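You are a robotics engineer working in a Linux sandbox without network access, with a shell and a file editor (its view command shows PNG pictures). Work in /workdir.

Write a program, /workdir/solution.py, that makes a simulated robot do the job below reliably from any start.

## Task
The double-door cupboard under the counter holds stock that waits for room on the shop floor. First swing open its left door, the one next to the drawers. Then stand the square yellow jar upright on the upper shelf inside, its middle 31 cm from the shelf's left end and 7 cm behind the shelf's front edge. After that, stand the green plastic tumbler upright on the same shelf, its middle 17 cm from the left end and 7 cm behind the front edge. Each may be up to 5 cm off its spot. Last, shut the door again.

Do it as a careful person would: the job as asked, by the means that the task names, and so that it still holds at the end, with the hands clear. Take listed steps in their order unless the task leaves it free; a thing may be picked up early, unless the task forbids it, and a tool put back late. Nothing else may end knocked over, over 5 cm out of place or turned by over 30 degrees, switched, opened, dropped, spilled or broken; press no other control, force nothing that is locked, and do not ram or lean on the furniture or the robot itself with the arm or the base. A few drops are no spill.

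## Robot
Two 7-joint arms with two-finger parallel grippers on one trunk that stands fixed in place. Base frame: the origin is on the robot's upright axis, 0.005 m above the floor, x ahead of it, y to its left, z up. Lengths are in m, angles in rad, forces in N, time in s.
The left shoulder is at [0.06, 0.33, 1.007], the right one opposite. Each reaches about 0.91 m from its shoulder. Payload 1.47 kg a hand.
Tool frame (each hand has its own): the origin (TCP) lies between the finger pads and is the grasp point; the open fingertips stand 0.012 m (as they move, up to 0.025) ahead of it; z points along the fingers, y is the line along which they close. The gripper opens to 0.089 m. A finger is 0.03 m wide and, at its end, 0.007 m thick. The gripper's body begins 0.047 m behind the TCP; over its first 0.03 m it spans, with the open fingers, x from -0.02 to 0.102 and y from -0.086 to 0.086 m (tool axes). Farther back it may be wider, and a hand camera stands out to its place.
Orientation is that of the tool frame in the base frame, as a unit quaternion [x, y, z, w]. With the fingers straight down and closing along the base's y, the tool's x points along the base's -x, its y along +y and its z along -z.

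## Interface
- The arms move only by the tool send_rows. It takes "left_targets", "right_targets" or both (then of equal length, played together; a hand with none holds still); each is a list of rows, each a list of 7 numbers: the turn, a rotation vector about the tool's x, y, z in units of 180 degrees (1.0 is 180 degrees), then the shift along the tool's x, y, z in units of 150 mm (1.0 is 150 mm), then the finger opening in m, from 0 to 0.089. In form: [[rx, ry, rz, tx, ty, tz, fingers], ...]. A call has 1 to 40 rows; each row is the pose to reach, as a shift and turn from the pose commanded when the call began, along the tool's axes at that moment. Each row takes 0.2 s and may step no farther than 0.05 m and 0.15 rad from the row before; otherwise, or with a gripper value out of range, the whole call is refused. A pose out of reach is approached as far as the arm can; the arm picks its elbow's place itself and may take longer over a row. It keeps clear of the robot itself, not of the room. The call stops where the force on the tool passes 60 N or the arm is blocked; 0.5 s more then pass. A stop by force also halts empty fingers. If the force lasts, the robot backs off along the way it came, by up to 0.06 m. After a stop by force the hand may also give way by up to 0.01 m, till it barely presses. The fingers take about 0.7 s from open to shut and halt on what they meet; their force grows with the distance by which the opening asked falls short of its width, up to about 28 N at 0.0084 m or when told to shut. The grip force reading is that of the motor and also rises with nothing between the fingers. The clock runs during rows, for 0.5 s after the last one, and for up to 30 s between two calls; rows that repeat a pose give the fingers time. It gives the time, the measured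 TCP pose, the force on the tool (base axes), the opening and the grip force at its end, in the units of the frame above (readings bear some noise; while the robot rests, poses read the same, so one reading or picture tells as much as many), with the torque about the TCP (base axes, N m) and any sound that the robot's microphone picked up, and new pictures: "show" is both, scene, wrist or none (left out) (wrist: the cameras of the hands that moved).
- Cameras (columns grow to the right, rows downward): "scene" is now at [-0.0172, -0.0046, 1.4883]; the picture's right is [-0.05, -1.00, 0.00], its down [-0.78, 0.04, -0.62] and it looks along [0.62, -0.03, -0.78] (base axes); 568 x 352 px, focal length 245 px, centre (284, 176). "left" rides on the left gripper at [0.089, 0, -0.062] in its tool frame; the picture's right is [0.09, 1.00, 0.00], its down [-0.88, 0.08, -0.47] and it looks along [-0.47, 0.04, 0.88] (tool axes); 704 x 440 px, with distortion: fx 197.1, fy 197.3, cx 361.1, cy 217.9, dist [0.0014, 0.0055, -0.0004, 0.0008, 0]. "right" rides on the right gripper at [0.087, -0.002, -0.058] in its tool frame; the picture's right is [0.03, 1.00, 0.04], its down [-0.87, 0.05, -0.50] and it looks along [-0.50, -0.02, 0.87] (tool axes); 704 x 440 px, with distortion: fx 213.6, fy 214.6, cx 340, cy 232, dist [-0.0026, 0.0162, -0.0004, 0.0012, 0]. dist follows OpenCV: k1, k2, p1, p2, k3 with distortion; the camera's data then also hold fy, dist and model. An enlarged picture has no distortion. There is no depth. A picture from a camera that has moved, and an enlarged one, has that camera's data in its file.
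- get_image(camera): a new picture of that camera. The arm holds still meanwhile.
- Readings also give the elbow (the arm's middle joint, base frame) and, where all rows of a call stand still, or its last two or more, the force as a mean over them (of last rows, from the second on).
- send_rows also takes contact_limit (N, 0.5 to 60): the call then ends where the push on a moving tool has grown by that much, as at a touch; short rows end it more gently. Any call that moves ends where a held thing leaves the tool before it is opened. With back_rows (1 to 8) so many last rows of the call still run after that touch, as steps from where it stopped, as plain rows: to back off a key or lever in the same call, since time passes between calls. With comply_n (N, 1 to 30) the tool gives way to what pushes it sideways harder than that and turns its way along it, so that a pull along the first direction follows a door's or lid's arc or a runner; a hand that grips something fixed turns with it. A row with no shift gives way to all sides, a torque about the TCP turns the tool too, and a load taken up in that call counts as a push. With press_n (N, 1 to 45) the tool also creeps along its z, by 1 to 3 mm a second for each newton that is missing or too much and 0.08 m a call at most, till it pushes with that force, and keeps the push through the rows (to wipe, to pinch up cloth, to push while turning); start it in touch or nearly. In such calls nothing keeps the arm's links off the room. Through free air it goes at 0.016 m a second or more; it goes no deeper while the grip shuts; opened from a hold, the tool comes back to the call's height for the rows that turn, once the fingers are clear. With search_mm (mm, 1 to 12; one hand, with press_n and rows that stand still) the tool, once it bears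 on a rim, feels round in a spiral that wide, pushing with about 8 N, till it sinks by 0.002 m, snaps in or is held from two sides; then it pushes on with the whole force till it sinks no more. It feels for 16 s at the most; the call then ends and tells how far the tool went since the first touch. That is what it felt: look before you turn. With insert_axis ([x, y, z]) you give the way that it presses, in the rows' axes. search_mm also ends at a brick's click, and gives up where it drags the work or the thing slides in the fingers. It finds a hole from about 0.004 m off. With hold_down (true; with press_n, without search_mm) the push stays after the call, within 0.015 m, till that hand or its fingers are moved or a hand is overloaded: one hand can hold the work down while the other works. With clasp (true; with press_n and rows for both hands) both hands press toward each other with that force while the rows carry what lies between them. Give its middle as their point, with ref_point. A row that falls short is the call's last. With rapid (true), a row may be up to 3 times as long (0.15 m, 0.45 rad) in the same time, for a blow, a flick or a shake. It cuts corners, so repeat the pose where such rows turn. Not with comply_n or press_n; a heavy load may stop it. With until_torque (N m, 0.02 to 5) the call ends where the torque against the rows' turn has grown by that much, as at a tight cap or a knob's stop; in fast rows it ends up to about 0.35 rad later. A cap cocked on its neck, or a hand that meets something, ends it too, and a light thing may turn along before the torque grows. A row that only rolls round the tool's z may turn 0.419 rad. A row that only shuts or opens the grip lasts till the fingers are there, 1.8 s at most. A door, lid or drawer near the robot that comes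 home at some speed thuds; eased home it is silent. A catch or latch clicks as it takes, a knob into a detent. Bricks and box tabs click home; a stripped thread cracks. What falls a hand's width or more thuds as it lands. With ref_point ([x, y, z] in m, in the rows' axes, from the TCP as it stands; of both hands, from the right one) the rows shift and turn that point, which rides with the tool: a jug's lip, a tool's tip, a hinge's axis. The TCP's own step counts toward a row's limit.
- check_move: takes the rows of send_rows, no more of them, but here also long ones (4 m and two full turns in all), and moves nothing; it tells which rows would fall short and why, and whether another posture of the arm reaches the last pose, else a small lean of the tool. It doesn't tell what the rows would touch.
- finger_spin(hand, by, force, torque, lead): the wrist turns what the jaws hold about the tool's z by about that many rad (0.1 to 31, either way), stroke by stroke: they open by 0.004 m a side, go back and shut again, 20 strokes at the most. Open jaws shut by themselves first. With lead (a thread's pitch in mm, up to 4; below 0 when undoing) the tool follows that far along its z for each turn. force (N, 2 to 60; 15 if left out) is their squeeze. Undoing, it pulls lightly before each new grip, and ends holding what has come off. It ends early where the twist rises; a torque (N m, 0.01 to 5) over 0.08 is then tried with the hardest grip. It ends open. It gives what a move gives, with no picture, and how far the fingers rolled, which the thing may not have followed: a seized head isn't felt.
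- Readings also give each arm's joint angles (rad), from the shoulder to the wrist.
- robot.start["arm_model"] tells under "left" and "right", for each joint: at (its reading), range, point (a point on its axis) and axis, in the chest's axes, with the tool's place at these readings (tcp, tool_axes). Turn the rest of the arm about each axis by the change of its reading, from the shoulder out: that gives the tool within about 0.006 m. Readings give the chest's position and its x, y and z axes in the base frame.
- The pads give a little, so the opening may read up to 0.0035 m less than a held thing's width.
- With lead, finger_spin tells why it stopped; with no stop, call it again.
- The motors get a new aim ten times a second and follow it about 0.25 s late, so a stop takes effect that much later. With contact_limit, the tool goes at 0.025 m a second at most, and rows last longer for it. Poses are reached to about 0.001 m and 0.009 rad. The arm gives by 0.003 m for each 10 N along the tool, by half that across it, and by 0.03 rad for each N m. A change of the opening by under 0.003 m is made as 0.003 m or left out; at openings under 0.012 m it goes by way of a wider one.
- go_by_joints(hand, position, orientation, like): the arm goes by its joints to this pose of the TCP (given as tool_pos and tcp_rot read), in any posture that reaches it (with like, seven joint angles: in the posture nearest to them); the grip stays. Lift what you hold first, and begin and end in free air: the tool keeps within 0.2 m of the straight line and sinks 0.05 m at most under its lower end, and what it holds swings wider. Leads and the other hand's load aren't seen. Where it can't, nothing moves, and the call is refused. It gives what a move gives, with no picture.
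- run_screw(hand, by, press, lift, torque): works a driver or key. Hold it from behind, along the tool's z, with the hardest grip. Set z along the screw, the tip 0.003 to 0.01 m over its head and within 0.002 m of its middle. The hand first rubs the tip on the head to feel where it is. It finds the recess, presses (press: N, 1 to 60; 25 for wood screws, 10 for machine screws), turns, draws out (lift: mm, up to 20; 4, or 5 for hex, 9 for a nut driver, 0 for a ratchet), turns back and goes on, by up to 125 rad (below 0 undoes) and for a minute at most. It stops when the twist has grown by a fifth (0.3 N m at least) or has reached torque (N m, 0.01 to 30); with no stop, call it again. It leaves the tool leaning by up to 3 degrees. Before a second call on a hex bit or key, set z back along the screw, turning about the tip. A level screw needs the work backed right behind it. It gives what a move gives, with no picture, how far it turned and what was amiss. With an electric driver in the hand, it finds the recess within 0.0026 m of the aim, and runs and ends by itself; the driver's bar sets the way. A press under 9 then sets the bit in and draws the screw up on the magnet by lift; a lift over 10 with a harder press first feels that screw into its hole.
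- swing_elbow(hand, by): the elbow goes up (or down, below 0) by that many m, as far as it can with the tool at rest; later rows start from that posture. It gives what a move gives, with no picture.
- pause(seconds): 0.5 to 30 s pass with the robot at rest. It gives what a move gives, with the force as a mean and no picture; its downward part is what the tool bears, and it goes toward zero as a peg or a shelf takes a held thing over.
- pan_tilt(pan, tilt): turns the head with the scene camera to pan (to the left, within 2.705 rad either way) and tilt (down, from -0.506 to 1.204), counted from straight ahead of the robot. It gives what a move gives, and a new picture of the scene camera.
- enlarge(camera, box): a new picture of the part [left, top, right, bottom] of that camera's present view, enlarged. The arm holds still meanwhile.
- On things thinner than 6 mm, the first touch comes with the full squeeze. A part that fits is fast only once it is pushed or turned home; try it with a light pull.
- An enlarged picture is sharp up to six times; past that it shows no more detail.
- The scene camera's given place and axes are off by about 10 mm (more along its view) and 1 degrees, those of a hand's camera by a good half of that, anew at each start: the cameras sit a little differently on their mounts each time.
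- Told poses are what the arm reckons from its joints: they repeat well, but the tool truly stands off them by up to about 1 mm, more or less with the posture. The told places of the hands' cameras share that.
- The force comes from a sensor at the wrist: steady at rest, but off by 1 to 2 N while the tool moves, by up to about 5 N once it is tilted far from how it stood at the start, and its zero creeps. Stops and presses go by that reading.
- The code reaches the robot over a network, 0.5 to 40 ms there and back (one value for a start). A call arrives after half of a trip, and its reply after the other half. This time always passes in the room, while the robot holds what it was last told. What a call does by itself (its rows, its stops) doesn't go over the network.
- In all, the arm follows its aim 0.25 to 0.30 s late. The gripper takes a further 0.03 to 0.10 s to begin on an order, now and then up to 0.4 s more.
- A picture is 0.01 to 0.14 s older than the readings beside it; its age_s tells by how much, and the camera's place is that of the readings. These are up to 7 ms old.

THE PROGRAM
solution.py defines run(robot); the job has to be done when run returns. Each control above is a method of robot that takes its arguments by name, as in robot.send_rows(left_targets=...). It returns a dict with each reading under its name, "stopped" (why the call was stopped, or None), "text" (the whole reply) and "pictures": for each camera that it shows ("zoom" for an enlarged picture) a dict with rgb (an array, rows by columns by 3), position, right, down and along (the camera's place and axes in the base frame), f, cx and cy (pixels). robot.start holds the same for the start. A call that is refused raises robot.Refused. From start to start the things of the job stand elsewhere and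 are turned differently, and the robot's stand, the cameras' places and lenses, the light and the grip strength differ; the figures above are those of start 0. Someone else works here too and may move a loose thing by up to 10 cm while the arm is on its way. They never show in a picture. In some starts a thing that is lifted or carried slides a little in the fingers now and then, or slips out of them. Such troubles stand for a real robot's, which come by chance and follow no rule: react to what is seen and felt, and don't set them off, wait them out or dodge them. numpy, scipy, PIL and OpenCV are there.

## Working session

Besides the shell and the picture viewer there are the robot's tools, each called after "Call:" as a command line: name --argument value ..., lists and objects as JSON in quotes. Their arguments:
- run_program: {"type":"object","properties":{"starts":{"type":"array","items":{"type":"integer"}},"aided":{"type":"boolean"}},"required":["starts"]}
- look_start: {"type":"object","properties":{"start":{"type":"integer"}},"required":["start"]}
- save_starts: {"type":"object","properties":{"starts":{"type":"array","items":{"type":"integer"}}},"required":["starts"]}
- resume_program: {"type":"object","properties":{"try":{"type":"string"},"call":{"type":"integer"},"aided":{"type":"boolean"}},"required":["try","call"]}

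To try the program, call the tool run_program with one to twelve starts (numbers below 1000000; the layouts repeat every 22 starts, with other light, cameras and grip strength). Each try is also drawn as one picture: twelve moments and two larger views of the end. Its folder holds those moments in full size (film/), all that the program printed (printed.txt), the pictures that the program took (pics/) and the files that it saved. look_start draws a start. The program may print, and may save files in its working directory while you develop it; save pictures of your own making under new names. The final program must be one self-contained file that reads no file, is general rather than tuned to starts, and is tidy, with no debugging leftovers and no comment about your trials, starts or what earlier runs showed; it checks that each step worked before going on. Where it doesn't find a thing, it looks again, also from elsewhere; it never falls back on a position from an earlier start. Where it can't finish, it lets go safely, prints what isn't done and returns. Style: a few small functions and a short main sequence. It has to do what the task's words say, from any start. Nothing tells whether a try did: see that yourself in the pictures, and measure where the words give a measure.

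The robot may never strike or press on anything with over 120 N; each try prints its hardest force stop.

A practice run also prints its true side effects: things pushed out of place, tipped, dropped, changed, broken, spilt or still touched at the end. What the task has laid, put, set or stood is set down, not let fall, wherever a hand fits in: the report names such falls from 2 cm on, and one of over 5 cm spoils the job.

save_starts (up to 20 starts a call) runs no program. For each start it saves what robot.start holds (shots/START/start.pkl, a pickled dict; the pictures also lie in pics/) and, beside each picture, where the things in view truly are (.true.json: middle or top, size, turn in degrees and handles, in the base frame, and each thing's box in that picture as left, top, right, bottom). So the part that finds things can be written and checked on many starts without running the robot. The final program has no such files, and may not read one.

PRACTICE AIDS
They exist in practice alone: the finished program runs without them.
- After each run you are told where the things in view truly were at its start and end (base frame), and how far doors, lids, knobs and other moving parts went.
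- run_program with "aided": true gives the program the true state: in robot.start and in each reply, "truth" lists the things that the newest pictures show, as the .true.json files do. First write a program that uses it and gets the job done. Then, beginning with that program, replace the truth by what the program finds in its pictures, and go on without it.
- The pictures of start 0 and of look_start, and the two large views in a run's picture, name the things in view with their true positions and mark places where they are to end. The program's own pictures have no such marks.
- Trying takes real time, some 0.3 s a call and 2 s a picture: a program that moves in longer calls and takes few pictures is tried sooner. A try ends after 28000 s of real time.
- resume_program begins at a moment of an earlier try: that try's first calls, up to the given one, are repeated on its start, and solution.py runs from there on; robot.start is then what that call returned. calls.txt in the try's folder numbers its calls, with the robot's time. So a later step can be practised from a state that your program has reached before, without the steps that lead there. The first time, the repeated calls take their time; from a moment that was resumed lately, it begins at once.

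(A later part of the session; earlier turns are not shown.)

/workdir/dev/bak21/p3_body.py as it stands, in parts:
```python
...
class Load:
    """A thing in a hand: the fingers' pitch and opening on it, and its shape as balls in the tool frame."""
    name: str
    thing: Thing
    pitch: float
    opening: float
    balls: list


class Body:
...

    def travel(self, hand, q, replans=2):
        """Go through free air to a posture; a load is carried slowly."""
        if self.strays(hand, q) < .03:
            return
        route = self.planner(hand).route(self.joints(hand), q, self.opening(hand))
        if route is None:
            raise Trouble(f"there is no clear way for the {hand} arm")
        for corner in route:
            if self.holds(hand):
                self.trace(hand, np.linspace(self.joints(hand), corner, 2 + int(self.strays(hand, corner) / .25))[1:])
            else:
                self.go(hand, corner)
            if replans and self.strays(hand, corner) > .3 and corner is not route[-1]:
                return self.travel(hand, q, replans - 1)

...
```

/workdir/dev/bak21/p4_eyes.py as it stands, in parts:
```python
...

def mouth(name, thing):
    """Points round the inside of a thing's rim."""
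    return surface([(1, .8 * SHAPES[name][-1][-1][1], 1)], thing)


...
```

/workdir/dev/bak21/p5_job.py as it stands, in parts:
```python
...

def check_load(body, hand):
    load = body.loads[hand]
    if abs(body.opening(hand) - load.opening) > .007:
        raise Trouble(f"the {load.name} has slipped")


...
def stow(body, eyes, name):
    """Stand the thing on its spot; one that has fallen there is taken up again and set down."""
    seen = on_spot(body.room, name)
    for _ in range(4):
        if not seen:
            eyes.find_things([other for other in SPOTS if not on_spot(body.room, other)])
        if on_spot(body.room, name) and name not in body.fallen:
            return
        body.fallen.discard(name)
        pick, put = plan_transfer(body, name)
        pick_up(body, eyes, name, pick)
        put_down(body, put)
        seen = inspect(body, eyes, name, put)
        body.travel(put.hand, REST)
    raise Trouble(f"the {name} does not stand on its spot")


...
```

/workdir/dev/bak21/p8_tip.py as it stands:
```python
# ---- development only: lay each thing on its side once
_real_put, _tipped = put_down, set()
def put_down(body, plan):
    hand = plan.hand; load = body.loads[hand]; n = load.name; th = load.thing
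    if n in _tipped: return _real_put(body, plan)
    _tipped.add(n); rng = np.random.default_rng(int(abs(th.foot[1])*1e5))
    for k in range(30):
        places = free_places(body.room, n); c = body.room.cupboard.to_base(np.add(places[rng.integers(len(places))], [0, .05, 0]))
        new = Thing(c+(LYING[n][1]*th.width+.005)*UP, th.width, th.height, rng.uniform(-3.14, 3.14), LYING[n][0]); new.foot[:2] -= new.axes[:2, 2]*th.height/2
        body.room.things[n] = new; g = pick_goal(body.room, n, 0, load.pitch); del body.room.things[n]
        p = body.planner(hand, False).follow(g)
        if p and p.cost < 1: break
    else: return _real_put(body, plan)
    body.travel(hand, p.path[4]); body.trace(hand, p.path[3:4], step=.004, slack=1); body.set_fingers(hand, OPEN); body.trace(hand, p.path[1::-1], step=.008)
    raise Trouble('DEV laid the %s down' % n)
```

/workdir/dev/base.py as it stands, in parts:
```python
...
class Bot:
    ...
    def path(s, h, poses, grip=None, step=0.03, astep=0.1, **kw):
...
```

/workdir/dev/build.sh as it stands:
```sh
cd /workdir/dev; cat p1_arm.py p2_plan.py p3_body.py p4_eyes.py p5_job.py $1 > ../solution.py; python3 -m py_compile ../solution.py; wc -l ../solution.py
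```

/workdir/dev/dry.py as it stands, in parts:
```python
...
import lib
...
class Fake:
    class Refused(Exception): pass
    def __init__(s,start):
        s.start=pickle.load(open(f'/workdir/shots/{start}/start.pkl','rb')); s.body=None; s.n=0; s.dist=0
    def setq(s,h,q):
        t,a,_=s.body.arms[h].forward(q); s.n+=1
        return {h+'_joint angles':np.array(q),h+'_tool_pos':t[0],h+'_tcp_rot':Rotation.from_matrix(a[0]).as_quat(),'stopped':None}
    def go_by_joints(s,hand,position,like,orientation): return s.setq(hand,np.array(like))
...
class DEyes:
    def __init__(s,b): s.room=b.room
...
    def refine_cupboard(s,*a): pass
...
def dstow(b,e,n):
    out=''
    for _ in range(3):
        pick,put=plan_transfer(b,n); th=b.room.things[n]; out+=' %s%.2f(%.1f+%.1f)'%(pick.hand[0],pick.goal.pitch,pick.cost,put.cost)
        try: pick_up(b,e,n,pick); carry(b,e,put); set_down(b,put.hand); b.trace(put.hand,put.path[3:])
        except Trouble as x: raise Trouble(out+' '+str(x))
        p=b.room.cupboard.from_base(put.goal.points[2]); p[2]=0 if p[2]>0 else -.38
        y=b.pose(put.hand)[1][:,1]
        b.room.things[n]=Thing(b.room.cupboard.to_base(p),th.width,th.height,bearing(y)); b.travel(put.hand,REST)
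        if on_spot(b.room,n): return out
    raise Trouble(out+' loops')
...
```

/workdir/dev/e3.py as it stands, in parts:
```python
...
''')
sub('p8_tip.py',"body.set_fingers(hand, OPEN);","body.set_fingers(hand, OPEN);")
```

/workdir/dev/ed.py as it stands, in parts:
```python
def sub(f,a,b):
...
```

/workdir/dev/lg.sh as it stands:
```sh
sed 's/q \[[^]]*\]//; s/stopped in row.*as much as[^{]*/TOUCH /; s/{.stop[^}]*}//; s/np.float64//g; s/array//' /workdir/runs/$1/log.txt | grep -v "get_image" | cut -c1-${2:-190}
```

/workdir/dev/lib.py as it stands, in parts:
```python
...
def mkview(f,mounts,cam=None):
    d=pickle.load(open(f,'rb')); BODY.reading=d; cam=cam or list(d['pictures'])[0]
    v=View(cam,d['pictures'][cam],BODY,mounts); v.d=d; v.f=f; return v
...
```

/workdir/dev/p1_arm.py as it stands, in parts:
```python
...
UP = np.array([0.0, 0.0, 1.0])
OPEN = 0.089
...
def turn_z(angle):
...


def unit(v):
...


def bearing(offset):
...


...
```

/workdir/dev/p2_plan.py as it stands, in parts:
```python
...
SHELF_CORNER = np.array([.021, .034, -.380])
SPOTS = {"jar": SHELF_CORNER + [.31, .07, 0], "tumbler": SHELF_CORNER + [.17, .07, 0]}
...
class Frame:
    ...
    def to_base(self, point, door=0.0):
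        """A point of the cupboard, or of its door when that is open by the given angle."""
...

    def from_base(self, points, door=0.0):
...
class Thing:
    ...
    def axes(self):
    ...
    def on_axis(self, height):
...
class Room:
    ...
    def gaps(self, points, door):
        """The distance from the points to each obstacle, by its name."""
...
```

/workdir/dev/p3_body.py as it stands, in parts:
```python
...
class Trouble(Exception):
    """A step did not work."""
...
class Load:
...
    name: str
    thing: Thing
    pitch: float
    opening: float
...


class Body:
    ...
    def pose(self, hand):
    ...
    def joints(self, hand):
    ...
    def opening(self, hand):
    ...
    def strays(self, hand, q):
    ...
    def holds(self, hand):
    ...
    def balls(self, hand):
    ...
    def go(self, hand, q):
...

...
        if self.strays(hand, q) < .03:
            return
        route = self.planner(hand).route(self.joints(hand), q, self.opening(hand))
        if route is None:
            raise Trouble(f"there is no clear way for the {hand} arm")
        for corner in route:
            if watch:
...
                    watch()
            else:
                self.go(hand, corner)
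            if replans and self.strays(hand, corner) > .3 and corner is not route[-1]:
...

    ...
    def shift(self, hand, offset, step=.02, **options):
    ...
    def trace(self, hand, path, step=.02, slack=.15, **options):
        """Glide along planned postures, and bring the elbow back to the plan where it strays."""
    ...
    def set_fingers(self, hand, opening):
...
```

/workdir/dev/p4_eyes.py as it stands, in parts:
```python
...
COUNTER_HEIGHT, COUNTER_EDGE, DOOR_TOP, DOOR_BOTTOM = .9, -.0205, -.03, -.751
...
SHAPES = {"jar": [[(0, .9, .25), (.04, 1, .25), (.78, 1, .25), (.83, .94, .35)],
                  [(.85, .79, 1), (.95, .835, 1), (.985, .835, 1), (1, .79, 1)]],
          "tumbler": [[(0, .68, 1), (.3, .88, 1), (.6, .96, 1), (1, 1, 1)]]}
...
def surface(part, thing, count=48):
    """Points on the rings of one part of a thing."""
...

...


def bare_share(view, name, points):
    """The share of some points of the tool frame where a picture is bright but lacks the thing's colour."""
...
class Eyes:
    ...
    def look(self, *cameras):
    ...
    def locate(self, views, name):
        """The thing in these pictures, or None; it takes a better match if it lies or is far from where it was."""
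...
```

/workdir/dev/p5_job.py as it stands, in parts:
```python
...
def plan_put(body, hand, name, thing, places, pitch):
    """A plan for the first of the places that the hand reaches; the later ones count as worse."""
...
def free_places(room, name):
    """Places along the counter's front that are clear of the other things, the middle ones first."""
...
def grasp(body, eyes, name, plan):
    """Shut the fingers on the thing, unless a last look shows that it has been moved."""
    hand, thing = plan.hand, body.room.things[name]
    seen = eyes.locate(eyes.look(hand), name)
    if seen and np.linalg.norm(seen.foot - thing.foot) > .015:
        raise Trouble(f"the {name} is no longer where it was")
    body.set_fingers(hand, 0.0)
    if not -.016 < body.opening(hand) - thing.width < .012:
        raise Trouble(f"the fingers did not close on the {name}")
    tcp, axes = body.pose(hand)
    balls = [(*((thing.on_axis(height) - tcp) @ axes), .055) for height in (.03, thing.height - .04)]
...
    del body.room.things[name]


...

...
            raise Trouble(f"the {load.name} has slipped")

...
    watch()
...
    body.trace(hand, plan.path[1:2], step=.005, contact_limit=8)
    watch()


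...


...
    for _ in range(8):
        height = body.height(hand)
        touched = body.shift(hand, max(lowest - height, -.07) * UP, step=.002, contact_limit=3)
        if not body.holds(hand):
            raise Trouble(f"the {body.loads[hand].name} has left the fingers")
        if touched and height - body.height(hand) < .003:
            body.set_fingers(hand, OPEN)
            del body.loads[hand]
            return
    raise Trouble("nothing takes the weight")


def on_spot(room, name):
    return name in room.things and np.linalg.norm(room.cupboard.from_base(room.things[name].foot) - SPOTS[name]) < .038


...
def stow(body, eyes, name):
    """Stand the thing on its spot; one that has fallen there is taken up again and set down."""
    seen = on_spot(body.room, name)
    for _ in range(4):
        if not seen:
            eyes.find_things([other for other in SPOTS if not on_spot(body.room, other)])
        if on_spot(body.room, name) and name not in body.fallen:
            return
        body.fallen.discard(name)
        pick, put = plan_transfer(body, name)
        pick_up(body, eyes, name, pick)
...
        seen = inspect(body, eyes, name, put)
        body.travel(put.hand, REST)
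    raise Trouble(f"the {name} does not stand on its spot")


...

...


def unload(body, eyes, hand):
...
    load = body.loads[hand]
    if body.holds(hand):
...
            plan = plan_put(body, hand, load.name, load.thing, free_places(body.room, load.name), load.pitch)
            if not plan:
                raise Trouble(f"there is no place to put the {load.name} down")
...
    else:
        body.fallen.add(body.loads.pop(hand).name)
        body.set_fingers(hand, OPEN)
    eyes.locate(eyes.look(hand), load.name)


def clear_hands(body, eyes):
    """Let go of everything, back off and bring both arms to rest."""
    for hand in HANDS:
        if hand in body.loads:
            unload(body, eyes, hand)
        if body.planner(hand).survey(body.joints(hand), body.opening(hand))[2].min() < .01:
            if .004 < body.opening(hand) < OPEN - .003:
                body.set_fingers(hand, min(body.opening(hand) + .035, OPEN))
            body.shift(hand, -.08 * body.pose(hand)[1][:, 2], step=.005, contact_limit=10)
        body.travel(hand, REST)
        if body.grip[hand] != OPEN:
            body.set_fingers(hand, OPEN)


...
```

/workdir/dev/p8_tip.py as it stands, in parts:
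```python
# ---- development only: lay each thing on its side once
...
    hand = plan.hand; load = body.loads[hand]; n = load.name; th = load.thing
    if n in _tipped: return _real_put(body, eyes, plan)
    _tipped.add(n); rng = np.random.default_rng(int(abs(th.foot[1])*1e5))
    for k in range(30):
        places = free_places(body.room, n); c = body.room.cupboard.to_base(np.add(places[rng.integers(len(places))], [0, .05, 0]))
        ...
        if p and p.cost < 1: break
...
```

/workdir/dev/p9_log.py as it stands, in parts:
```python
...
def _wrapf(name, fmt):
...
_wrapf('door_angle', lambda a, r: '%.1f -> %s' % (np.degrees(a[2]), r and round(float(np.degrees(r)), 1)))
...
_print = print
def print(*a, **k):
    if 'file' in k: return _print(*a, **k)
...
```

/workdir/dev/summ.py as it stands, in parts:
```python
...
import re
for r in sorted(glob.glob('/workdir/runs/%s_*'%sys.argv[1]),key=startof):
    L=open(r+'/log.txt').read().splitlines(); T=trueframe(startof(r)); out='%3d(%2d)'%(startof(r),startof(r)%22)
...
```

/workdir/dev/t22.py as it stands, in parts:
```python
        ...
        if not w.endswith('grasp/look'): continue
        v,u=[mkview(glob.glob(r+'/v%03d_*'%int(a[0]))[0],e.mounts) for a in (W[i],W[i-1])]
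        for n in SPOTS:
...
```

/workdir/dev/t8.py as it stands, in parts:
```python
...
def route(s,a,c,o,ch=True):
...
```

```bash
cd /workdir/dev && mkdir -p bak21 && cp p?_*.py bak21/ && cat ed.py && cat > e8.py <<'EOF'
from ed import *
sub('p3_body.py','''    """A thing in a hand: the fingers' pitch and opening on it, and its shape as balls in the tool frame."""
    name: str
    thing: Thing
    pitch: float
    opening: float
    balls: list
''','''    """A thing in a hand."""
    name: str
    thing: Thing
    pitch: float
    opening: float
    balls: list          # its shape, in the tool frame
    top: np.ndarray      # points on its top, in the tool frame
    bare: float = 0.0    # the share of those points where the hand's camera doesn't see it
''')
sub('p3_body.py','''    def travel(self, hand, q, replans=2):
        """Go through free air to a posture; a load is carried slowly."""''','''    def travel(self, hand, q, watch=None, replans=2):
        """Go through free air to a posture; a load is carried in short, slow moves, with a call of watch after each."""''')
sub('p3_body.py','''            if self.holds(hand):
                self.trace(hand, np.linspace(self.joints(hand), corner, 2 + int(self.strays(hand, corner) / .25))[1:])
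            else:
                self.go(hand, corner)
            if replans and self.strays(hand, corner) > .3 and corner is not route[-1]:
                return self.travel(hand, q, replans - 1)''','''            if watch:
                for posture in np.linspace(self.joints(hand), corner, 2 + int(self.strays(hand, corner) / .25))[1:]:
                    self.trace(hand, [posture])
                    watch()
            else:
                self.go(hand, corner)
            if replans and self.strays(hand, corner) > .3 and corner is not route[-1]:
                return self.travel(hand, q, watch, replans - 1)''')
sub('p4_eyes.py','''def mouth(name, thing):
    """Points round the inside of a thing's rim."""
    return surface([(1, .8 * SHAPES[name][-1][-1][1], 1)], thing)''','''def top_points(name, thing):
    """A ring of points on a thing's top, well inside its rim."""
    return surface([(1, .65 * SHAPES[name][-1][-1][1], 1)], thing)''')
sub('p5_job.py','''    balls = [(*((thing.on_axis(height) - tcp) @ axes), .055) for height in (.03, thing.height - .04)]
    body.loads[hand] = Load(name, thing, plan.goal.pitch, body.opening(hand), balls)
''','''    balls = [(*((thing.on_axis(height) - tcp) @ axes), .055) for height in (.03, thing.height - .04)]
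    top = (top_points(name, body.room.things[name]) - tcp) @ axes
    body.loads[hand] = Load(name, thing, plan.goal.pitch, body.opening(hand), balls, top)
''')
s=open('p5_job.py').read()
a=s.index('def check_load('); b=s.index('def on_spot(')
s=s[:a]+'''def carry(body, eyes, plan):
    """Bring the load over its place, feeling and looking whether it still sits in the fingers as it did."""
    def watch():
        if (abs(body.opening(hand) - load.opening) > .007
                or bare_share(eyes.look(hand)[0], load.name, load.top) > load.bare + .4):
            raise Trouble(f"the {load.name} has slipped")

    hand, load = plan.hand, body.loads[plan.hand]
    watch()
    body.travel(hand, plan.path[0], watch)
    body.trace(hand, plan.path[1:2], step=.005, contact_limit=8)
    watch()


def place_under(room, point):
    """The place under a point, level with the counter top or the shelf."""
    x, y, z = room.cupboard.from_base(point)
    return np.array([x, y, 0 if z > 0 else SHELF_CORNER[2]])


def set_down(body, hand):
    """Lower the load until it meets something twice at the same height, and let go."""
    lowest = body.room.cupboard.to_base(place_under(body.room, body.pose(hand)[0]))[2] + .025
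    for _ in range(8):
        height = body.height(hand)
        touched = body.shift(hand, max(lowest - height, -.07) * UP, step=.002, contact_limit=3)
        if not body.holds(hand):
            raise Trouble(f"the {body.loads[hand].name} has left the fingers")
        if touched and height - body.height(hand) < .003:
            body.set_fingers(hand, OPEN)
            del body.loads[hand]
            return
    raise Trouble("nothing takes the weight")


'''+s[b:]
s=s.replace('''        put_down(body, put)
        seen = inspect''','''        carry(body, eyes, put)
        set_down(body, put.hand)
        body.trace(put.hand, put.path[3:], step=.008)
        seen = inspect''')
a=s.index('def unload('); b=s.index('def clear_hands(')
s=s[:a]+'''def over_free_place(body, hand):
    """Whether the load hangs upright over a free part of the counter or the shelf."""
    (tcp, axes), room = body.pose(hand), body.room
    lower, upper = tcp + np.array(body.loads[hand].balls)[:2, :3] @ axes.T
    x, y, z = place_under(room, lower)
    free = min(room.gaps(room.cupboard.to_base([x, y, z + .06]), room.door).values()) > .05
    return free and x < .86 and y > .045 + (SHELF_CORNER[1] if z else COUNTER_EDGE) and unit(upper - lower)[2] > .99


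def unload(body, eyes, hand):
    """Stand the hand's load down, minding that it may hang lower by now; or see where it has fallen."""
    load = body.loads[hand]
    if body.holds(hand):
        if not over_free_place(body, hand):
            lower, upper = np.array(load.balls[:2])
            load.balls = [lower, upper, 2 * lower - upper]
            load.opening, load.bare = body.opening(hand), bare_share(eyes.look(hand)[0], load.name, load.top)
            plan = plan_put(body, hand, load.name, load.thing, free_places(body.room, load.name), load.pitch)
            if not plan:
                raise Trouble(f"there is no place to put the {load.name} down")
            carry(body, eyes, plan)
        set_down(body, hand)
        body.shift(hand, turn_z(bearing(body.pose(hand)[1][:, 2])) @ [-.08, 0, .04], step=.005, contact_limit=8)
    else:
        body.fallen.add(body.loads.pop(hand).name)
        body.set_fingers(hand, OPEN)
    eyes.locate(eyes.look(hand), load.name)


'''+s[b:]
open('p5_job.py','w').write(s)
sub('dry.py','put_down(b,put)','carry(b,e,put); set_down(b,put.hand); b.trace(put.hand,put.path[3:])')
sub('dry.py','def look(s,*a): return []','def look(s,*a): return [None]')
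sub('dry.py','class Fake:','lib.bare_share=lambda *a: 0\nclass Fake:')
sub('p8_tip.py','''_real_put, _tipped = put_down, set()
def put_down(body, plan):''','''_real_put, _tipped = carry, set()
def carry(body, eyes, plan):''')
s=open('p8_tip.py').read().replace('_real_put(body, plan)','_real_put(body, eyes, plan)'); open('p8_tip.py','w').write(s)
sub('p9_log.py',"_print = print\n","_wrapf('bare_share', lambda a, r: '%s %.2f' % (a[1], r))\n_wrapf('over_free_place', lambda a, r: str(r))\n_print = print\n")
sub('summ.py',"'pan',txt.count('pan_tilt'))","'pan',txt.count('pan_tilt'),'bare',[sorted(re.findall(r'bare_share %s (\\S+)'%n,txt))[-2:] for n in SPOTS])")
EOF
python3 e8.py && sh build.sh p9_log.py && awk 'length>120' p[1-5]_[abpej]*.py; python3 t8.py "[0,5]"
```

```text
def sub(f,a,b):
    s=open(f).read(); assert s.count(a)==1,(f,a,s.count(a)); open(f,'w').write(s.replace(a,b))
def between(f,a,b,new):
    s=open(f).read(); i=s.index(a); j=s.index(b,i) if b else len(s); open(f,'w').write(s[:i]+new+s[j:])
1331 ../solution.py
0 j r0.45(0.3+0.3) t r0.45(0.1+0.6)
5 j r0.45(0.3+0.3) t r0.45(0.1+0.4)
```

Call:
run_program --starts '[84,85,86,87,88,89,90,91,92,93,94,95]' --aided true

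```text
start 84: the program ran to its end; ended at 273 s after 167 calls; force stops 0; side effects: none; picture: runs/021_start84/film.png
truly, at the start (base frame, m): left double base unit door middle [0.58, 0.161, 0.513], turned to 0.0 degrees (shut 0.0, open 108.0); square jar middle [0.714, -0.235, 0.963], turned 165.0 degrees; plastic tumbler middle [0.785, 0.022, 0.961], turned 86.0 degrees
truly, at the end (base frame, m): left double base unit door middle [0.58, 0.161, 0.513], turned to -0.0 degrees (shut 0.0, open 108.0); square jar middle [0.668, 0.047, 0.583], turned 177.0 degrees; plastic tumbler middle [0.666, 0.191, 0.581], turned 72.0 degrees
truly, parts that move: left double base unit door turns from 0 (shut) to 108 (open) degrees: 0 at the start, 0 to 60.6 on the way, -0 at the end; right double base unit door turns from 0 (shut) to 108 (open) degrees: 0 at the start, 0 to 0 on the way, 0 at the end; shop scale tare button slides from 0 (shut) to 2 (open) mm: -0 at the start, -0 to -0 on the way, -0 at the end

start 85: the program ran to its end; ended at 318 s after 208 calls; force stops 0; side effects: none; picture: runs/021_start85/film.png
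truly, at the start (base frame, m): left double base unit door middle [0.694, -0.066, 0.51], turned to 0.0 degrees (shut 0.0, open 108.0); square jar middle [0.785, -0.395, 0.955], turned -41.0 degrees; plastic tumbler middle [0.828, 0.065, 0.956], turned 87.0 degrees
truly, at the end (base frame, m): left double base unit door middle [0.694, -0.066, 0.51], turned to -0.0 degrees (shut 0.0, open 108.0); square jar middle [0.795, -0.168, 0.575], turned -79.0 degrees; plastic tumbler middle [0.788, -0.029, 0.576], turned 49.0 degrees
truly, parts that move: left double base unit door turns from 0 (shut) to 108 (open) degrees: 0 at the start, 0 to 90 on the way, -0 at the end; right double base unit door turns from 0 (shut) to 108 (open) degrees: 0 at the start, 0 to 0 on the way, 0 at the end; shop scale tare button slides from 0 (shut) to 2 (open) mm: -0 at the start, -0 to -0 on the way, -0 at the end
Trouble: the jar is no longer where it was

start 86: the program ran to its end; ended at 279 s after 185 calls; force stops 0; side effects: none; picture: runs/021_start86/film.png
truly, at the start (base frame, m): left double base unit door middle [0.618, 0.377, 0.511], turned to 0.0 degrees (shut 0.0, open 108.0); square jar middle [0.813, 0.112, 0.958], turned -124.0 degrees; plastic tumbler middle [0.915, 0.259, 0.957], turned -99.0 degrees
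truly, at the end (base frame, m): left double base unit door middle [0.618, 0.377, 0.511], turned to -0.0 degrees (shut 0.0, open 108.0); square jar middle [0.719, 0.276, 0.578], turned -89.0 degrees; top double base unit shelf top [0.921, 0.174, 0.521], turned -86.0 degrees; plastic tumbler middle [0.712, 0.414, 0.577], turned -103.0 degrees
truly, parts that move: left double base unit door turns from 0 (shut) to 108 (open) degrees: 0 at the start, 0 to 69.4 on the way, -0 at the end; right double base unit door turns from 0 (shut) to 108 (open) degrees: 0 at the start, 0 to 0 on the way, 0 at the end; shop scale tare button slides from 0 (shut) to 2 (open) mm: -0 at the start, -0 to -0 on the way, -0 at the end

start 87: the program ran to its end; ended at 279 s after 167 calls; force stops 0; side effects: none; picture: runs/021_start87/film.png
truly, at the start (base frame, m): left double base unit door middle [0.628, 0.192, 0.507], turned to 0.0 degrees (shut 0.0, open 108.0); square jar middle [0.86, -0.031, 0.957], turned 93.0 degrees; plastic tumbler middle [0.765, 0.39, 0.955], turned -26.0 degrees
truly, at the end (base frame, m): left double base unit door middle [0.628, 0.192, 0.507], turned to -0.0 degrees (shut 0.0, open 108.0); square jar middle [0.724, 0.085, 0.577], turned 75.0 degrees; top double base unit shelf top [0.917, -0.031, 0.517], turned -90.0 degrees; plastic tumbler middle [0.724, 0.225, 0.575], turned -26.0 degrees
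truly, parts that move: left double base unit door turns from 0 (shut) to 108 (open) degrees: 0 at the start, 0 to 75.9 on the way, -0 at the end; right double base unit door turns from 0 (shut) to 108 (open) degrees: 0 at the start, 0 to 0 on the way, 0 at the end; shop scale tare button slides from 0 (shut) to 2 (open) mm: -0 at the start, -0 to -0 on the way, -0 at the end; top drawer slides from 0 (shut) to 475 (open) mm: 0 at the start, 0 to 0 on the way, 0 at the end

start 88: the program ran to its end; ended at 263 s after 159 calls; force stops 0; side effects: none; picture: runs/021_start88/film.png
truly, at the start (base frame, m): left double base unit door middle [0.615, -0.09, 0.506], turned to 0.0 degrees (shut 0.0, open 108.0); square jar middle [0.698, -0.315, 0.954], turned -97.0 degrees; plastic tumbler middle [0.695, 0.005, 0.948], turned -4.0 degrees
truly, at the end (base frame, m): left double base unit door middle [0.615, -0.09, 0.506], turned to -0.0 degrees (shut 0.0, open 108.0); square jar middle [0.704, -0.203, 0.574], turned -93.0 degrees; plastic tumbler middle [0.713, -0.063, 0.568], turned -29.0 degrees
truly, parts that move: left double base unit door turns from 0 (shut) to 108 (open) degrees: 0 at the start, 0 to 73 on the way, -0 at the end; right double base unit door turns from 0 (shut) to 108 (open) degrees: 0 at the start, 0 to 0 on the way, 0 at the end; shop scale tare button slides from 0 (shut) to 2 (open) mm: -0 at the start, -0 to -0 on the way, -0 at the end

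start 89: the program ran to its end; ended at 251 s after 151 calls; force stops 0; side effects: none; picture: runs/021_start89/film.png
truly, at the start (base frame, m): left double base unit door middle [0.564, -0.063, 0.516], turned to 0.0 degrees (shut 0.0, open 108.0); square jar middle [0.673, -0.348, 0.964], turned -33.0 degrees; plastic tumbler middle [0.706, -0.002, 0.963], turned -82.0 degrees
truly, at the end (base frame, m): left double base unit door middle [0.564, -0.063, 0.516], turned to -0.0 degrees (shut 0.0, open 108.0); square jar middle [0.571, -0.204, 0.584], turned -41.0 degrees; plastic tumbler middle [0.658, -0.094, 0.583], turned -158.0 degrees; shop scale tare button middle [0.418, -0.683, 0.969], slid to -0.0 (shut 0.0, open 0.002)
truly, parts that move: left double base unit door turns from 0 (shut) to 108 (open) degrees: 0 at the start, 0 to 90.1 on the way, -0 at the end; shop scale tare button slides from 0 (shut) to 2 (open) mm: -0 at the start, -0 to -0 on the way, -0 at the end; right double base unit door turns from 0 (shut) to 108 (open) degrees: 0 at the start, 0 to 0 on the way, 0 at the end

start 90: the program ran to its end; ended at 260 s after 164 calls; force stops 0; side effects: none; picture: runs/021_start90/film.png
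truly, at the start (base frame, m): left double base unit door middle [0.634, -0.102, 0.516], turned to 0.0 degrees (shut 0.0, open 108.0); square jar middle [0.758, -0.498, 0.968], turned -121.0 degrees; plastic tumbler middle [0.683, -0.139, 0.965], turned 47.0 degrees
truly, at the end (base frame, m): left double base unit door middle [0.634, -0.102, 0.516], turned to -0.0 degrees (shut 0.0, open 108.0); square jar middle [0.628, -0.245, 0.588], turned -129.0 degrees; top double base unit shelf top [0.685, -0.464, 0.526], turned -134.0 degrees; plastic tumbler middle [0.725, -0.144, 0.585], turned -20.0 degrees; shop scale tare button middle [0.428, -0.701, 0.97], slid to -0.0 (shut 0.0, open 0.002)
truly, parts that move: left double base unit door turns from 0 (shut) to 108 (open) degrees: 0 at the start, 0 to 89.8 on the way, -0 at the end; shop scale tare button slides from 0 (shut) to 2 (open) mm: -0 at the start, -0 to -0 on the way, -0 at the end; right double base unit door turns from 0 (shut) to 108 (open) degrees: 0 at the start, 0 to 0 on the way, 0 at the end; spray bottle trigger turns from 0 (shut) to 20 (open) degrees: -0 at the start, -0 to -0 on the way, -0 at the end

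start 91: the program ran to its end; ended at 285 s after 182 calls; force stops 0; side effects: none; picture: runs/021_start91/film.png
truly, at the start (base frame, m): left double base unit door middle [0.665, -0.261, 0.511], turned to 0.0 degrees (shut 0.0, open 108.0); square jar middle [0.681, -0.632, 0.961], turned 65.0 degrees; plastic tumbler middle [0.735, -0.416, 0.953], turned 169.0 degrees
truly, at the end (base frame, m): left double base unit door middle [0.665, -0.261, 0.511], turned to -0.0 degrees (shut 0.0, open 108.0); square jar middle [0.666, -0.404, 0.581], turned 51.0 degrees; top double base unit shelf top [0.734, -0.62, 0.521], turned -131.0 degrees; plastic tumbler middle [0.76, -0.3, 0.573], turned 123.0 degrees
truly, parts that move: left double base unit door turns from 0 (shut) to 108 (open) degrees: 0 at the start, 0 to 90.1 on the way, -0 at the end; right double base unit door turns from 0 (shut) to 108 (open) degrees: 0 at the start, 0 to 0 on the way, 0 at the end; shop scale tare button slides from 0 (shut) to 2 (open) mm: -0 at the start, -0 to -0 on the way, -0 at the end
Trouble: the jar is no longer where it was

start 92: the program ran to its end; ended at 368 s after 221 calls; force stops 0; side effects: none; picture: runs/021_start92/film.png
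truly, at the start (base frame, m): left double base unit door middle [0.617, -0.414, 0.517], turned to 0.0 degrees (shut 0.0, open 108.0); square jar middle [0.457, -0.806, 0.969], turned -152.0 degrees; top double base unit shelf top [0.648, -0.778, 0.527], turned -137.0 degrees; plastic tumbler middle [0.644, -0.548, 0.963], turned -31.0 degrees
truly, at the end (base frame, m): left double base unit door middle [0.617, -0.414, 0.517], turned to -0.0 degrees (shut 0.0, open 108.0); square jar middle [0.601, -0.558, 0.589], turned 132.0 degrees; top double base unit shelf top [0.648, -0.778, 0.527], turned -137.0 degrees; plastic tumbler middle [0.706, -0.464, 0.583], turned -52.0 degrees
truly, parts that move: left double base unit door turns from 0 (shut) to 108 (open) degrees: 0 at the start, 0 to 90.6 on the way, -0 at the end; right double base unit door turns from 0 (shut) to 108 (open) degrees: 0 at the start, 0 to 0 on the way, 0 at the end; shop scale tare button slides from 0 (shut) to 2 (open) mm: -0 at the start, -0 to -0 on the way, -0 at the end
Trouble: stopped in row 6 (right hand): the held thing left the tool; the commanded pose is now the measured o
Trouble: the jar is no longer where it was

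start 93: the program ran to its end; ended at 312 s after 203 calls; force stops 0; side effects: none; picture: runs/021_start93/film.png
truly, at the start (base frame, m): left double base unit door middle [0.648, -0.224, 0.509], turned to 0.0 degrees (shut 0.0, open 108.0); square jar middle [0.622, -0.502, 0.958], turned -142.0 degrees; plastic tumbler middle [0.797, -0.138, 0.952], turned 119.0 degrees
truly, at the end (base frame, m): left double base unit door middle [0.648, -0.224, 0.509], turned to -0.0 degrees (shut 0.0, open 108.0); square jar middle [0.646, -0.366, 0.578], turned -131.0 degrees; top double base unit shelf top [0.703, -0.585, 0.519], turned -133.0 degrees; plastic tumbler middle [0.739, -0.265, 0.572], turned 50.0 degrees
truly, parts that move: left double base unit door turns from 0 (shut) to 108 (open) degrees: 0 at the start, 0 to 90.1 on the way, -0 at the end; right double base unit door turns from 0 (shut) to 108 (open) degrees: 0 at the start, 0 to 0 on the way, 0 at the end; shop scale tare button slides from 0 (shut) to 2 (open) mm: -0 at the start, -0 to -0 on the way, -0 at the end; top drawer slides from 0 (shut) to 475 (open) mm: 0 at the start, 0 to 0 on the way, 0 at the end
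Trouble: stopped in row 7 (right hand): the held thing left the tool; the commanded pose is now the measured o

start 94: the program ran to its end; ended at 264 s after 171 calls; force stops 0; side effects: none; picture: runs/021_start94/film.png
truly, at the start (base frame, m): left double base unit door middle [0.696, -0.04, 0.513], turned to 0.0 degrees (shut 0.0, open 108.0); square jar middle [0.747, -0.076, 0.966], turned -152.0 degrees; plastic tumbler middle [0.889, 0.029, 0.958], turned -172.0 degrees
truly, at the end (base frame, m): left double base unit door middle [0.696, -0.04, 0.513], turned to -0.0 degrees (shut 0.0, open 108.0); square jar middle [0.805, -0.136, 0.586], turned -167.0 degrees; plastic tumbler middle [0.787, 0.006, 0.578], turned 178.0 degrees
truly, parts that move: left double base unit door turns from 0 (shut) to 108 (open) degrees: 0 at the start, 0 to 90 on the way, -0 at the end; right double base unit door turns from 0 (shut) to 108 (open) degrees: 0 at the start, 0 to 0 on the way, 0 at the end

start 95: the program ran to its end; ended at 285 s after 162 calls; force stops 0; side effects: none; picture: runs/021_start95/film.png
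truly, at the start (base frame, m): left double base unit door middle [0.663, 0.183, 0.51], turned to 0.0 degrees (shut 0.0, open 108.0); square jar middle [0.843, -0.2, 0.956], turned -96.0 degrees; plastic tumbler middle [0.673, 0.318, 0.958], turned 32.0 degrees
truly, at the end (base frame, m): left double base unit door middle [0.663, 0.183, 0.51], turned to -0.0 degrees (shut 0.0, open 108.0); square jar middle [0.76, 0.075, 0.576], turned -88.0 degrees; top double base unit shelf top [0.946, -0.048, 0.519], turned -91.0 degrees; plastic tumbler middle [0.759, 0.213, 0.578], turned 30.0 degrees
truly, parts that move: left double base unit door turns from 0 (shut) to 108 (open) degrees: 0 at the start, 0 to 90 on the way, -0 at the end; right double base unit door turns from 0 (shut) to 108 (open) degrees: 0 at the start, 0 to 0 on the way, 0 at the end; shop scale tare button slides from 0 (shut) to 2 (open) mm: -0 at the start, -0 to -0 on the way, -0 at the end
Trouble: the jar is no longer where it was
```

```bash
cd /workdir/dev && python3 summ.py 021; df -h /workdir | tail -1
```

```text
 84(18) j [1 1] t0/3 t [ -3 -11] t0/3 {'else': 7, 'pull': 7, 'push': 2} minq 0.14 dq 0.15 door 35>36 59>60 59>60 0>0 pan 0 bare [['0.00', '0.00'], ['0.28', '0.37']]
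 85(19) j [1 0] t0/3 t [2 1] t0/5 {'else': 2, 'pull': 19, 'push': 0} minq 0.2 dq 0.51 door 0>0 90>89 90>89 0>None 0>0 pan 4 bare [['0.00', '0.00'], ['0.13', '0.15']]
        Trouble: the jar is no longer where it was
 86(20) j [ 1 -1] t0/3 t [3 2] t0/6 {'else': 3, 'pull': 6, 'push': 2} minq 0.14 dq 0.16 door 41>41 69>69 69>69 0>0 pan 0 bare [['0.00', '0.00'], ['0.19', '0.22']]
 87(21) j [0 1] t0/1 t [0 1] t0/3 {'else': 5, 'pull': 8, 'push': 1} minq 0.26 dq 0.16 door 45>45 75>76 75>76 0>0 pan 0 bare [['0.00', '0.00'], ['0.11', '0.11']]
 88( 0) j [1 1] t0/2 t [1 1] t0/2 {'else': 5, 'pull': 7, 'push': 2} minq 0.19 dq 0.09 door 57>57 72>72 72>72 0>0 pan 0 bare [['0.00', '0.00'], ['0.05', '0.16']]
 89( 1) j [-1 -1] t0/1 t [-1 -2] t0/41 {'else': 5, 'pull': 12, 'push': 1} minq 0.28 dq 0.09 door 90>90 90>90 0>0 pan 0 bare [['0.00', '0.00'], ['0.08', '0.08']]
 90( 2) j [-1  0] t0/2 t [-1  0] t0/7 {'else': 6, 'pull': 9, 'push': 4} minq 0.29 dq 0.15 door 90>90 90>89 0>0 pan 0 bare [['0.00', '0.00'], ['0.17', '0.17']]
 91( 3) j [0 0] t0/1 t [0 2] t0/6 {'else': 4, 'pull': 7, 'push': 1} minq 0.24 dq 0.16 door 90>91 90>91 0>0 pan 0 bare [['0.00', '0.00'], ['0.38', '0.38']]
        Trouble: the jar is no longer where it was
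 92( 4) j [ 2 -1] t0/2 t [1 2] t0/2 {'else': 4, 'pull': 7, 'push': 1} minq 0.15 dq 0.41 door 72>72 90>90 90>90 20>19 0>0 pan 0 bare [['0.00', '0.00'], ['0.16', '0.30']]
        Trouble: stopped in row 6 (right hand): the held thing left the tool; the commanded pose is now the measured one
        Trouble: the jar is no longer where it was
 93( 5) j [-3  1] t0/7 t [ 0 -1] t0/7 {'else': 4, 'pull': 10, 'push': 3} minq 0.22 dq 0.44 door 90>89 90>89 0>0 pan 0 bare [['0.00', '0.00'], ['0.21', '0.24']]
        Trouble: stopped in row 7 (right hand): the held thing left the tool; the commanded pose is now the measured one
 94( 6) j [-1  5] t0/4 t [-5  0] t0/5 {'else': 4, 'pull': 9, 'push': 0} minq 0.32 dq 0.3 door 90>90 90>90 0>0 pan 0 bare [['0.00', '0.00'], ['0.00', '0.00']]
 95( 7) j [-1  5] t0/3 t [1 1] t0/1 {'else': 4, 'pull': 18, 'push': 1} minq 0.22 dq 0.08 door 90>89 90>89 0>0 pan 0 bare [['0.00', '0.00'], ['0.05', '0.26']]
        Trouble: the jar is no longer where it was
/dev/vda        252G  6.8G   75G   9% /
```

```bash
cd /workdir/dev && sh lg.sh 021_start89 175 | grep -n "" | sed -n '/grasp\/set_fingers.*o 0.0[67]/,$p' | grep -v "follow\|route\|fit_thing" | sed 's/door [0-9.]* s \[[^]]*\] t[0-9]*//' | tail -75 | head -60; for s in 84 91 92; do grep "bare_share tumbler" ../runs/021_start$s/log.txt | awk '{printf "%s ",$3}'; echo; done
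```

```text
146:96 161.5 stow/pick_up/grasp/set_fingers r [0.6981, -0.0056, 0.9872]  F [1.1, -0.4, -0.7] o 0.0704 27.7     p [0.706, -0.002, 0.963] t0
147:97 163.5 stow/pick_up/trace/glide r [0.6982, -0.0057, 1.0494]  F [0.6, -0.1, -1.6] o 0.0704 27.5     p [0.706, -0.002, 1.026] t0
148:    bare_share tumbler 0.00
156:99 168.2 carry/travel/trace/glide r [0.6514, 0.0528, 1.0346]  F [1.5, -0.3, -1.3] o 0.0704 28.1     p [0.654, 0.058, 1.01] t13
157:    bare_share tumbler 0.00
158:101 169.6 carry/travel/trace/glide r [0.5933, 0.0978, 1.022]  F [1.4, 0.1, -1.3] o 0.0704 27.3     p [0.591, 0.104, 0.998] t25
159:    bare_share tumbler 0.00
160:103 171.0 carry/travel/trace/glide r [0.5728, 0.1099, 0.9503]  F [1.2, 0.0, -1.0] o 0.0704 28.0     p [0.567, 0.114, 0.926] t33
161:    bare_share tumbler 0.08
162:105 172.4 carry/travel/trace/glide r [0.5493, 0.1134, 0.8892]  F [0.7, 0.2, -1.2] o 0.0704 27.8     p [0.541, 0.115, 0.865] t38
163:    bare_share tumbler 0.05
164:107 173.7 carry/travel/trace/glide r [0.5267, 0.105, 0.8414]  F [1.0, 0.7, -1.2] o 0.0704 27.8     p [0.518, 0.104, 0.818] t41
165:    bare_share tumbler 0.08
166:109 175.1 carry/travel/trace/glide r [0.5313, 0.0888, 0.7831]  F [0.6, 0.6, -1.2] o 0.0704 27.8     p [0.523, 0.087, 0.759] t39
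167:    bare_share tumbler 0.00
168:111 176.5 carry/travel/trace/glide r [0.5343, 0.0712, 0.7383]  F [0.5, 0.5, -1.4] o 0.0704 27.8     p [0.528, 0.068, 0.714] t33
169:    bare_share tumbler 0.00
170:113 177.6 carry/travel/trace/glide r [0.5376, 0.0588, 0.7054]  F [0.2, 0.4, -0.9] o 0.0704 27.4     p [0.534, 0.053, 0.681] t26
171:    bare_share tumbler 0.00
172:115 178.8 carry/travel/trace/glide r [0.5654, 0.0141, 0.6905]  F [0.0, 0.9, -1.5] o 0.0704 27.8     p [0.566, 0.008, 0.666] t14
173:    bare_share tumbler 0.00
174:117 180.2 carry/travel/trace/glide r [0.5862, -0.0148, 0.687]  F [0.3, 0.4, -1.7] o 0.0704 27.8     p [0.592, -0.021, 0.663] t0
175:118 181.2 carry/travel/trace/go r [0.5861, -0.0137, 0.6883]  F [0.2, 0.6, -1.4] o 0.0704 27.7  dq 0.02    p [0.592, -0.02, 0.664] t0
176:    bare_share tumbler 0.00
177:120 186.2 stow/carry/trace/glide r [0.6519, -0.0874, 0.6525]  F [0.3, 0.7, -1.5] o 0.0704 27.5     p [0.658, -0.094, 0.628] t0
178:    bare_share tumbler 0.00
179:122 191.8 stow/set_down/shift/glide r [0.6529, -0.0876, 0.6072]  F [0.3, 0.4, -0.4] o 0.0704 27.8  TOUCH 
180:123 192.9 stow/set_down/shift/glide r [0.653, -0.0874, 0.6072]  F [0.5, 0.7, -0.4] o 0.0704 27.4  TOUCH 
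181:124 194.3 stow/set_down/set_fingers r [0.652, -0.0868, 0.6075]  F [0.4, 0.6, -1.1] o 0.0887 0.1     p [0.658, -0.094, 0.583] t0
182:125 197.2 stow/trace/glide r [0.5999, -0.0288, 0.6477]  F [0.5, 0.7, -1.3] o 0.0887 0.0     p [0.658, -0.094, 0.583] t0
185:    locate ('jar', (([ 0.571, -0.206,  0.524]), (0.0799), (0.1167), (47.1))) 2.8s
187:    locate ('tumbler', (([ 0.659, -0.095,  0.524]), (0.0775), (0.1153), (11.2))) 0.5s
189:127 201.0 stow/travel/go r [0.4738, 0.0242, 0.735]  F [0.6, 1.0, -0.7] o 0.0887 0.1  dq 0.02    p [0.658, -0.094, 0.583] t0
190:128 202.5 stow/travel/go r [0.4395, -0.0038, 0.8704]  F [0.5, 0.3, -0.2] o 0.0887 0.1  dq 0.03    p [0.658, -0.094, 0.583] t0
191:129 204.6 stow/travel/go r [0.4402, -0.2808, 1.1469]  F [0.9, 0.3, -1.2] o 0.0887 0.1  dq 0.02    p [0.658, -0.094, 0.583] t0
192:130 205.6 stow/travel/go r [0.4239, -0.3301, 1.1905]  F [0.4, 0.4, -0.7] o 0.0887 0.1  dq 0.00    p [0.658, -0.094, 0.583] t0
193:    door_angle 90.0 -> 90.0
196:132 209.0 shut_door/push_door/set_fingers l [0.4243, 0.3299, 1.1907]  F [0.7, 0.4, -0.7] o 0.0 22.5     p [0.658, -0.094, 0.583] t0
198:133 211.3 shut_door/push_door/travel/go l [0.5517, 0.3433, 1.0031]  F [0.6, -0.1, -1.0] o 0.0 23.2  dq 0.04    p [0.658, -0.094, 0.583] t0
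199:134 213.0 shut_door/push_door/travel/go l [0.5269, 0.3521, 0.8592]  F [-0.2, 0.4, -0.7] o 0.0 22.8  dq 0.01    p [0.658, -0.094, 0.583] t0
200:135 214.2 shut_door/push_door/travel/go l [0.4848, 0.3594, 0.8037]  F [-0.2, 0.0, 0.1] o 0.0 23.0  dq 0.00    p [0.658, -0.094, 0.583] t0
201:136 216.1 shut_door/push_door/trace/glide l [0.4631, 0.3322, 0.8041]  F [-0.5, -0.2, -0.3] o 0.0 22.5     p [0.658, -0.094, 0.583] t0
202:137 219.1 shut_door/push_door/trace/glide l [0.4295, 0.2859, 0.8028]  F [-0.1, -0.2, -0.3] o 0.0 22.6     p [0.658, -0.094, 0.583] t0
203:138 222.1 shut_door/push_door/trace/glide l [0.4049, 0.2325, 0.8012]  F [-0.5, 0.0, -0.5] o 0.0 22.5     p [0.658, -0.094, 0.583] t0
204:139 225.1 shut_door/push_door/trace/glide l [0.39, 0.1761, 0.8007]  F [-0.3, 0.1, -0.5] o 0.0 23.2     p [0.658, -0.094, 0.583] t0
205:140 228.0 shut_door/push_door/trace/glide l [0.3873, 0.1181, 0.8006]  F [-0.3, 0.2, -0.5] o 0.0 22.8     p [0.658, -0.094, 0.583] t0
206:141 231.0 shut_door/push_door/trace/glide l [0.3931, 0.0601, 0.8]  F [-0.3, 0.1, -0.3] o 0.0 22.8     p [0.658, -0.094, 0.583] t0
207:142 231.9 shut_door/push_door/trace/go l [0.3941, 0.06, 0.7999]  F [-0.7, 0.0, -0.3] o 0.0 23.0  dq 0.05    p [0.658, -0.094, 0.583] t0
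208:143 234.9 shut_door/push_door/trace/glide l [0.4112, 0.0038, 0.7992]  F [0.0, -0.2, -0.4] o 0.0 22.9     p [0.658, -0.094, 0.583] t0
209:144 237.9 shut_door/push_door/trace/glide l [0.4401, -0.0478, 0.7997]  F [-0.1, 0.1, -0.6] o 0.0 22.6     p [0.658, -0.094, 0.583] t0
210:145 240.9 shut_door/push_door/trace/glide l [0.4765, -0.0915, 0.7986]  F [-0.1, -0.1, -0.4] o 0.0 22.3   {'heard': 'click'} door -0.0 s [0.571, -0.204, 0.584] t0 p [0.658, -0.
211:146 243.9 shut_door/push_door/shift/glide l [0.4905, -0.102, 0.7986]  F [-0.7, 0.7, 0.1] o 0.0 22.4  TOUCH 
212:147 245.1 shut_door/push_door/trace/glide l [0.4499, -0.0693, 0.7992]  F [0.0, 0.1, -0.2] o 0.0 22.6    door -0.0 s [0.571, -0.204, 0.584] t0 p [0.658, -0.094, 0.583] t0
214:148 247.1 shut_door/push_door/travel/go l [0.4937, 0.0507, 0.9162]  F [0.0, 0.2, -0.4] o 0.0 22.8  dq 0.02   door -0.0 s [0.571, -0.204, 0.584] t0 p [0.658, -0.094, 0.583] t0
215:149 249.1 shut_door/push_door/travel/go l [0.4709, 0.2544, 1.1156]  F [0.2, 0.4, -0.4] o 0.0 22.9  dq 0.00   door -0.0 s [0.571, -0.204, 0.584] t0 p [0.658, -0.094, 0.583] t0
216:150 251.0 shut_door/push_door/travel/go l [0.4253, 0.3297, 1.19]  F [0.7, -0.1, -0.1] o 0.0 22.4  dq 0.02   door -0.0 s [0.571, -0.204, 0.584] t0 p [0.658, -0.094, 0.583] t0
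217:    door_angle 0.0 -> 0.0
0.00 0.00 0.00 0.13 0.08 0.19 0.14 0.37 0.22 0.25 0.28 0.19 0.17 
0.19 0.19 0.19 0.35 0.35 0.30 0.38 0.27 0.30 0.38 0.38 0.38 0.38 0.38 0.38 0.38 0.38 
0.00 0.00 0.08 0.16 0.14 0.16 0.13 0.08 0.05 0.08 0.08 0.30 
```

```bash
cd /workdir/dev && cat > t24.py <<'EOF'
from lib import *
# montage of the watch pictures of the tumbler
rows=[]
for a in sys.argv[1:]:
    r='/workdir/runs/'+a; L=open(r+'/log.txt').read().splitlines()
    W=[(int(L[i-1].split()[0]),l.split()[-1]) for i,l in enumerate(L) if 'bare_share tumbler' in l]
    idx=sorted(set(np.linspace(0,len(W)-1,4).astype(int).tolist()+[int(np.argmax([float(w[1]) for w in W]))])); idx=(idx+[idx[-1]]*5)[:5]
    ims=[]
    for i in idx:
        d=pickle.load(open(glob.glob(r+'/v%03d_*'%W[i][0])[0],'rb')); im=cv2.resize(np.uint8(list(d['pictures'].values())[0]['rgb']),(320,200),interpolation=cv2.INTER_AREA)
        cv2.putText(im,'%d %s'%W[i],(5,18),0,.6,(255,0,0),2); ims.append(im)
    rows.append(np.hstack(ims))
cv2.imwrite('m.png',np.vstack(rows)[...,::-1])
EOF
python3 t24.py 021_start84 021_start89 021_start91
```

```text
(no output)
```

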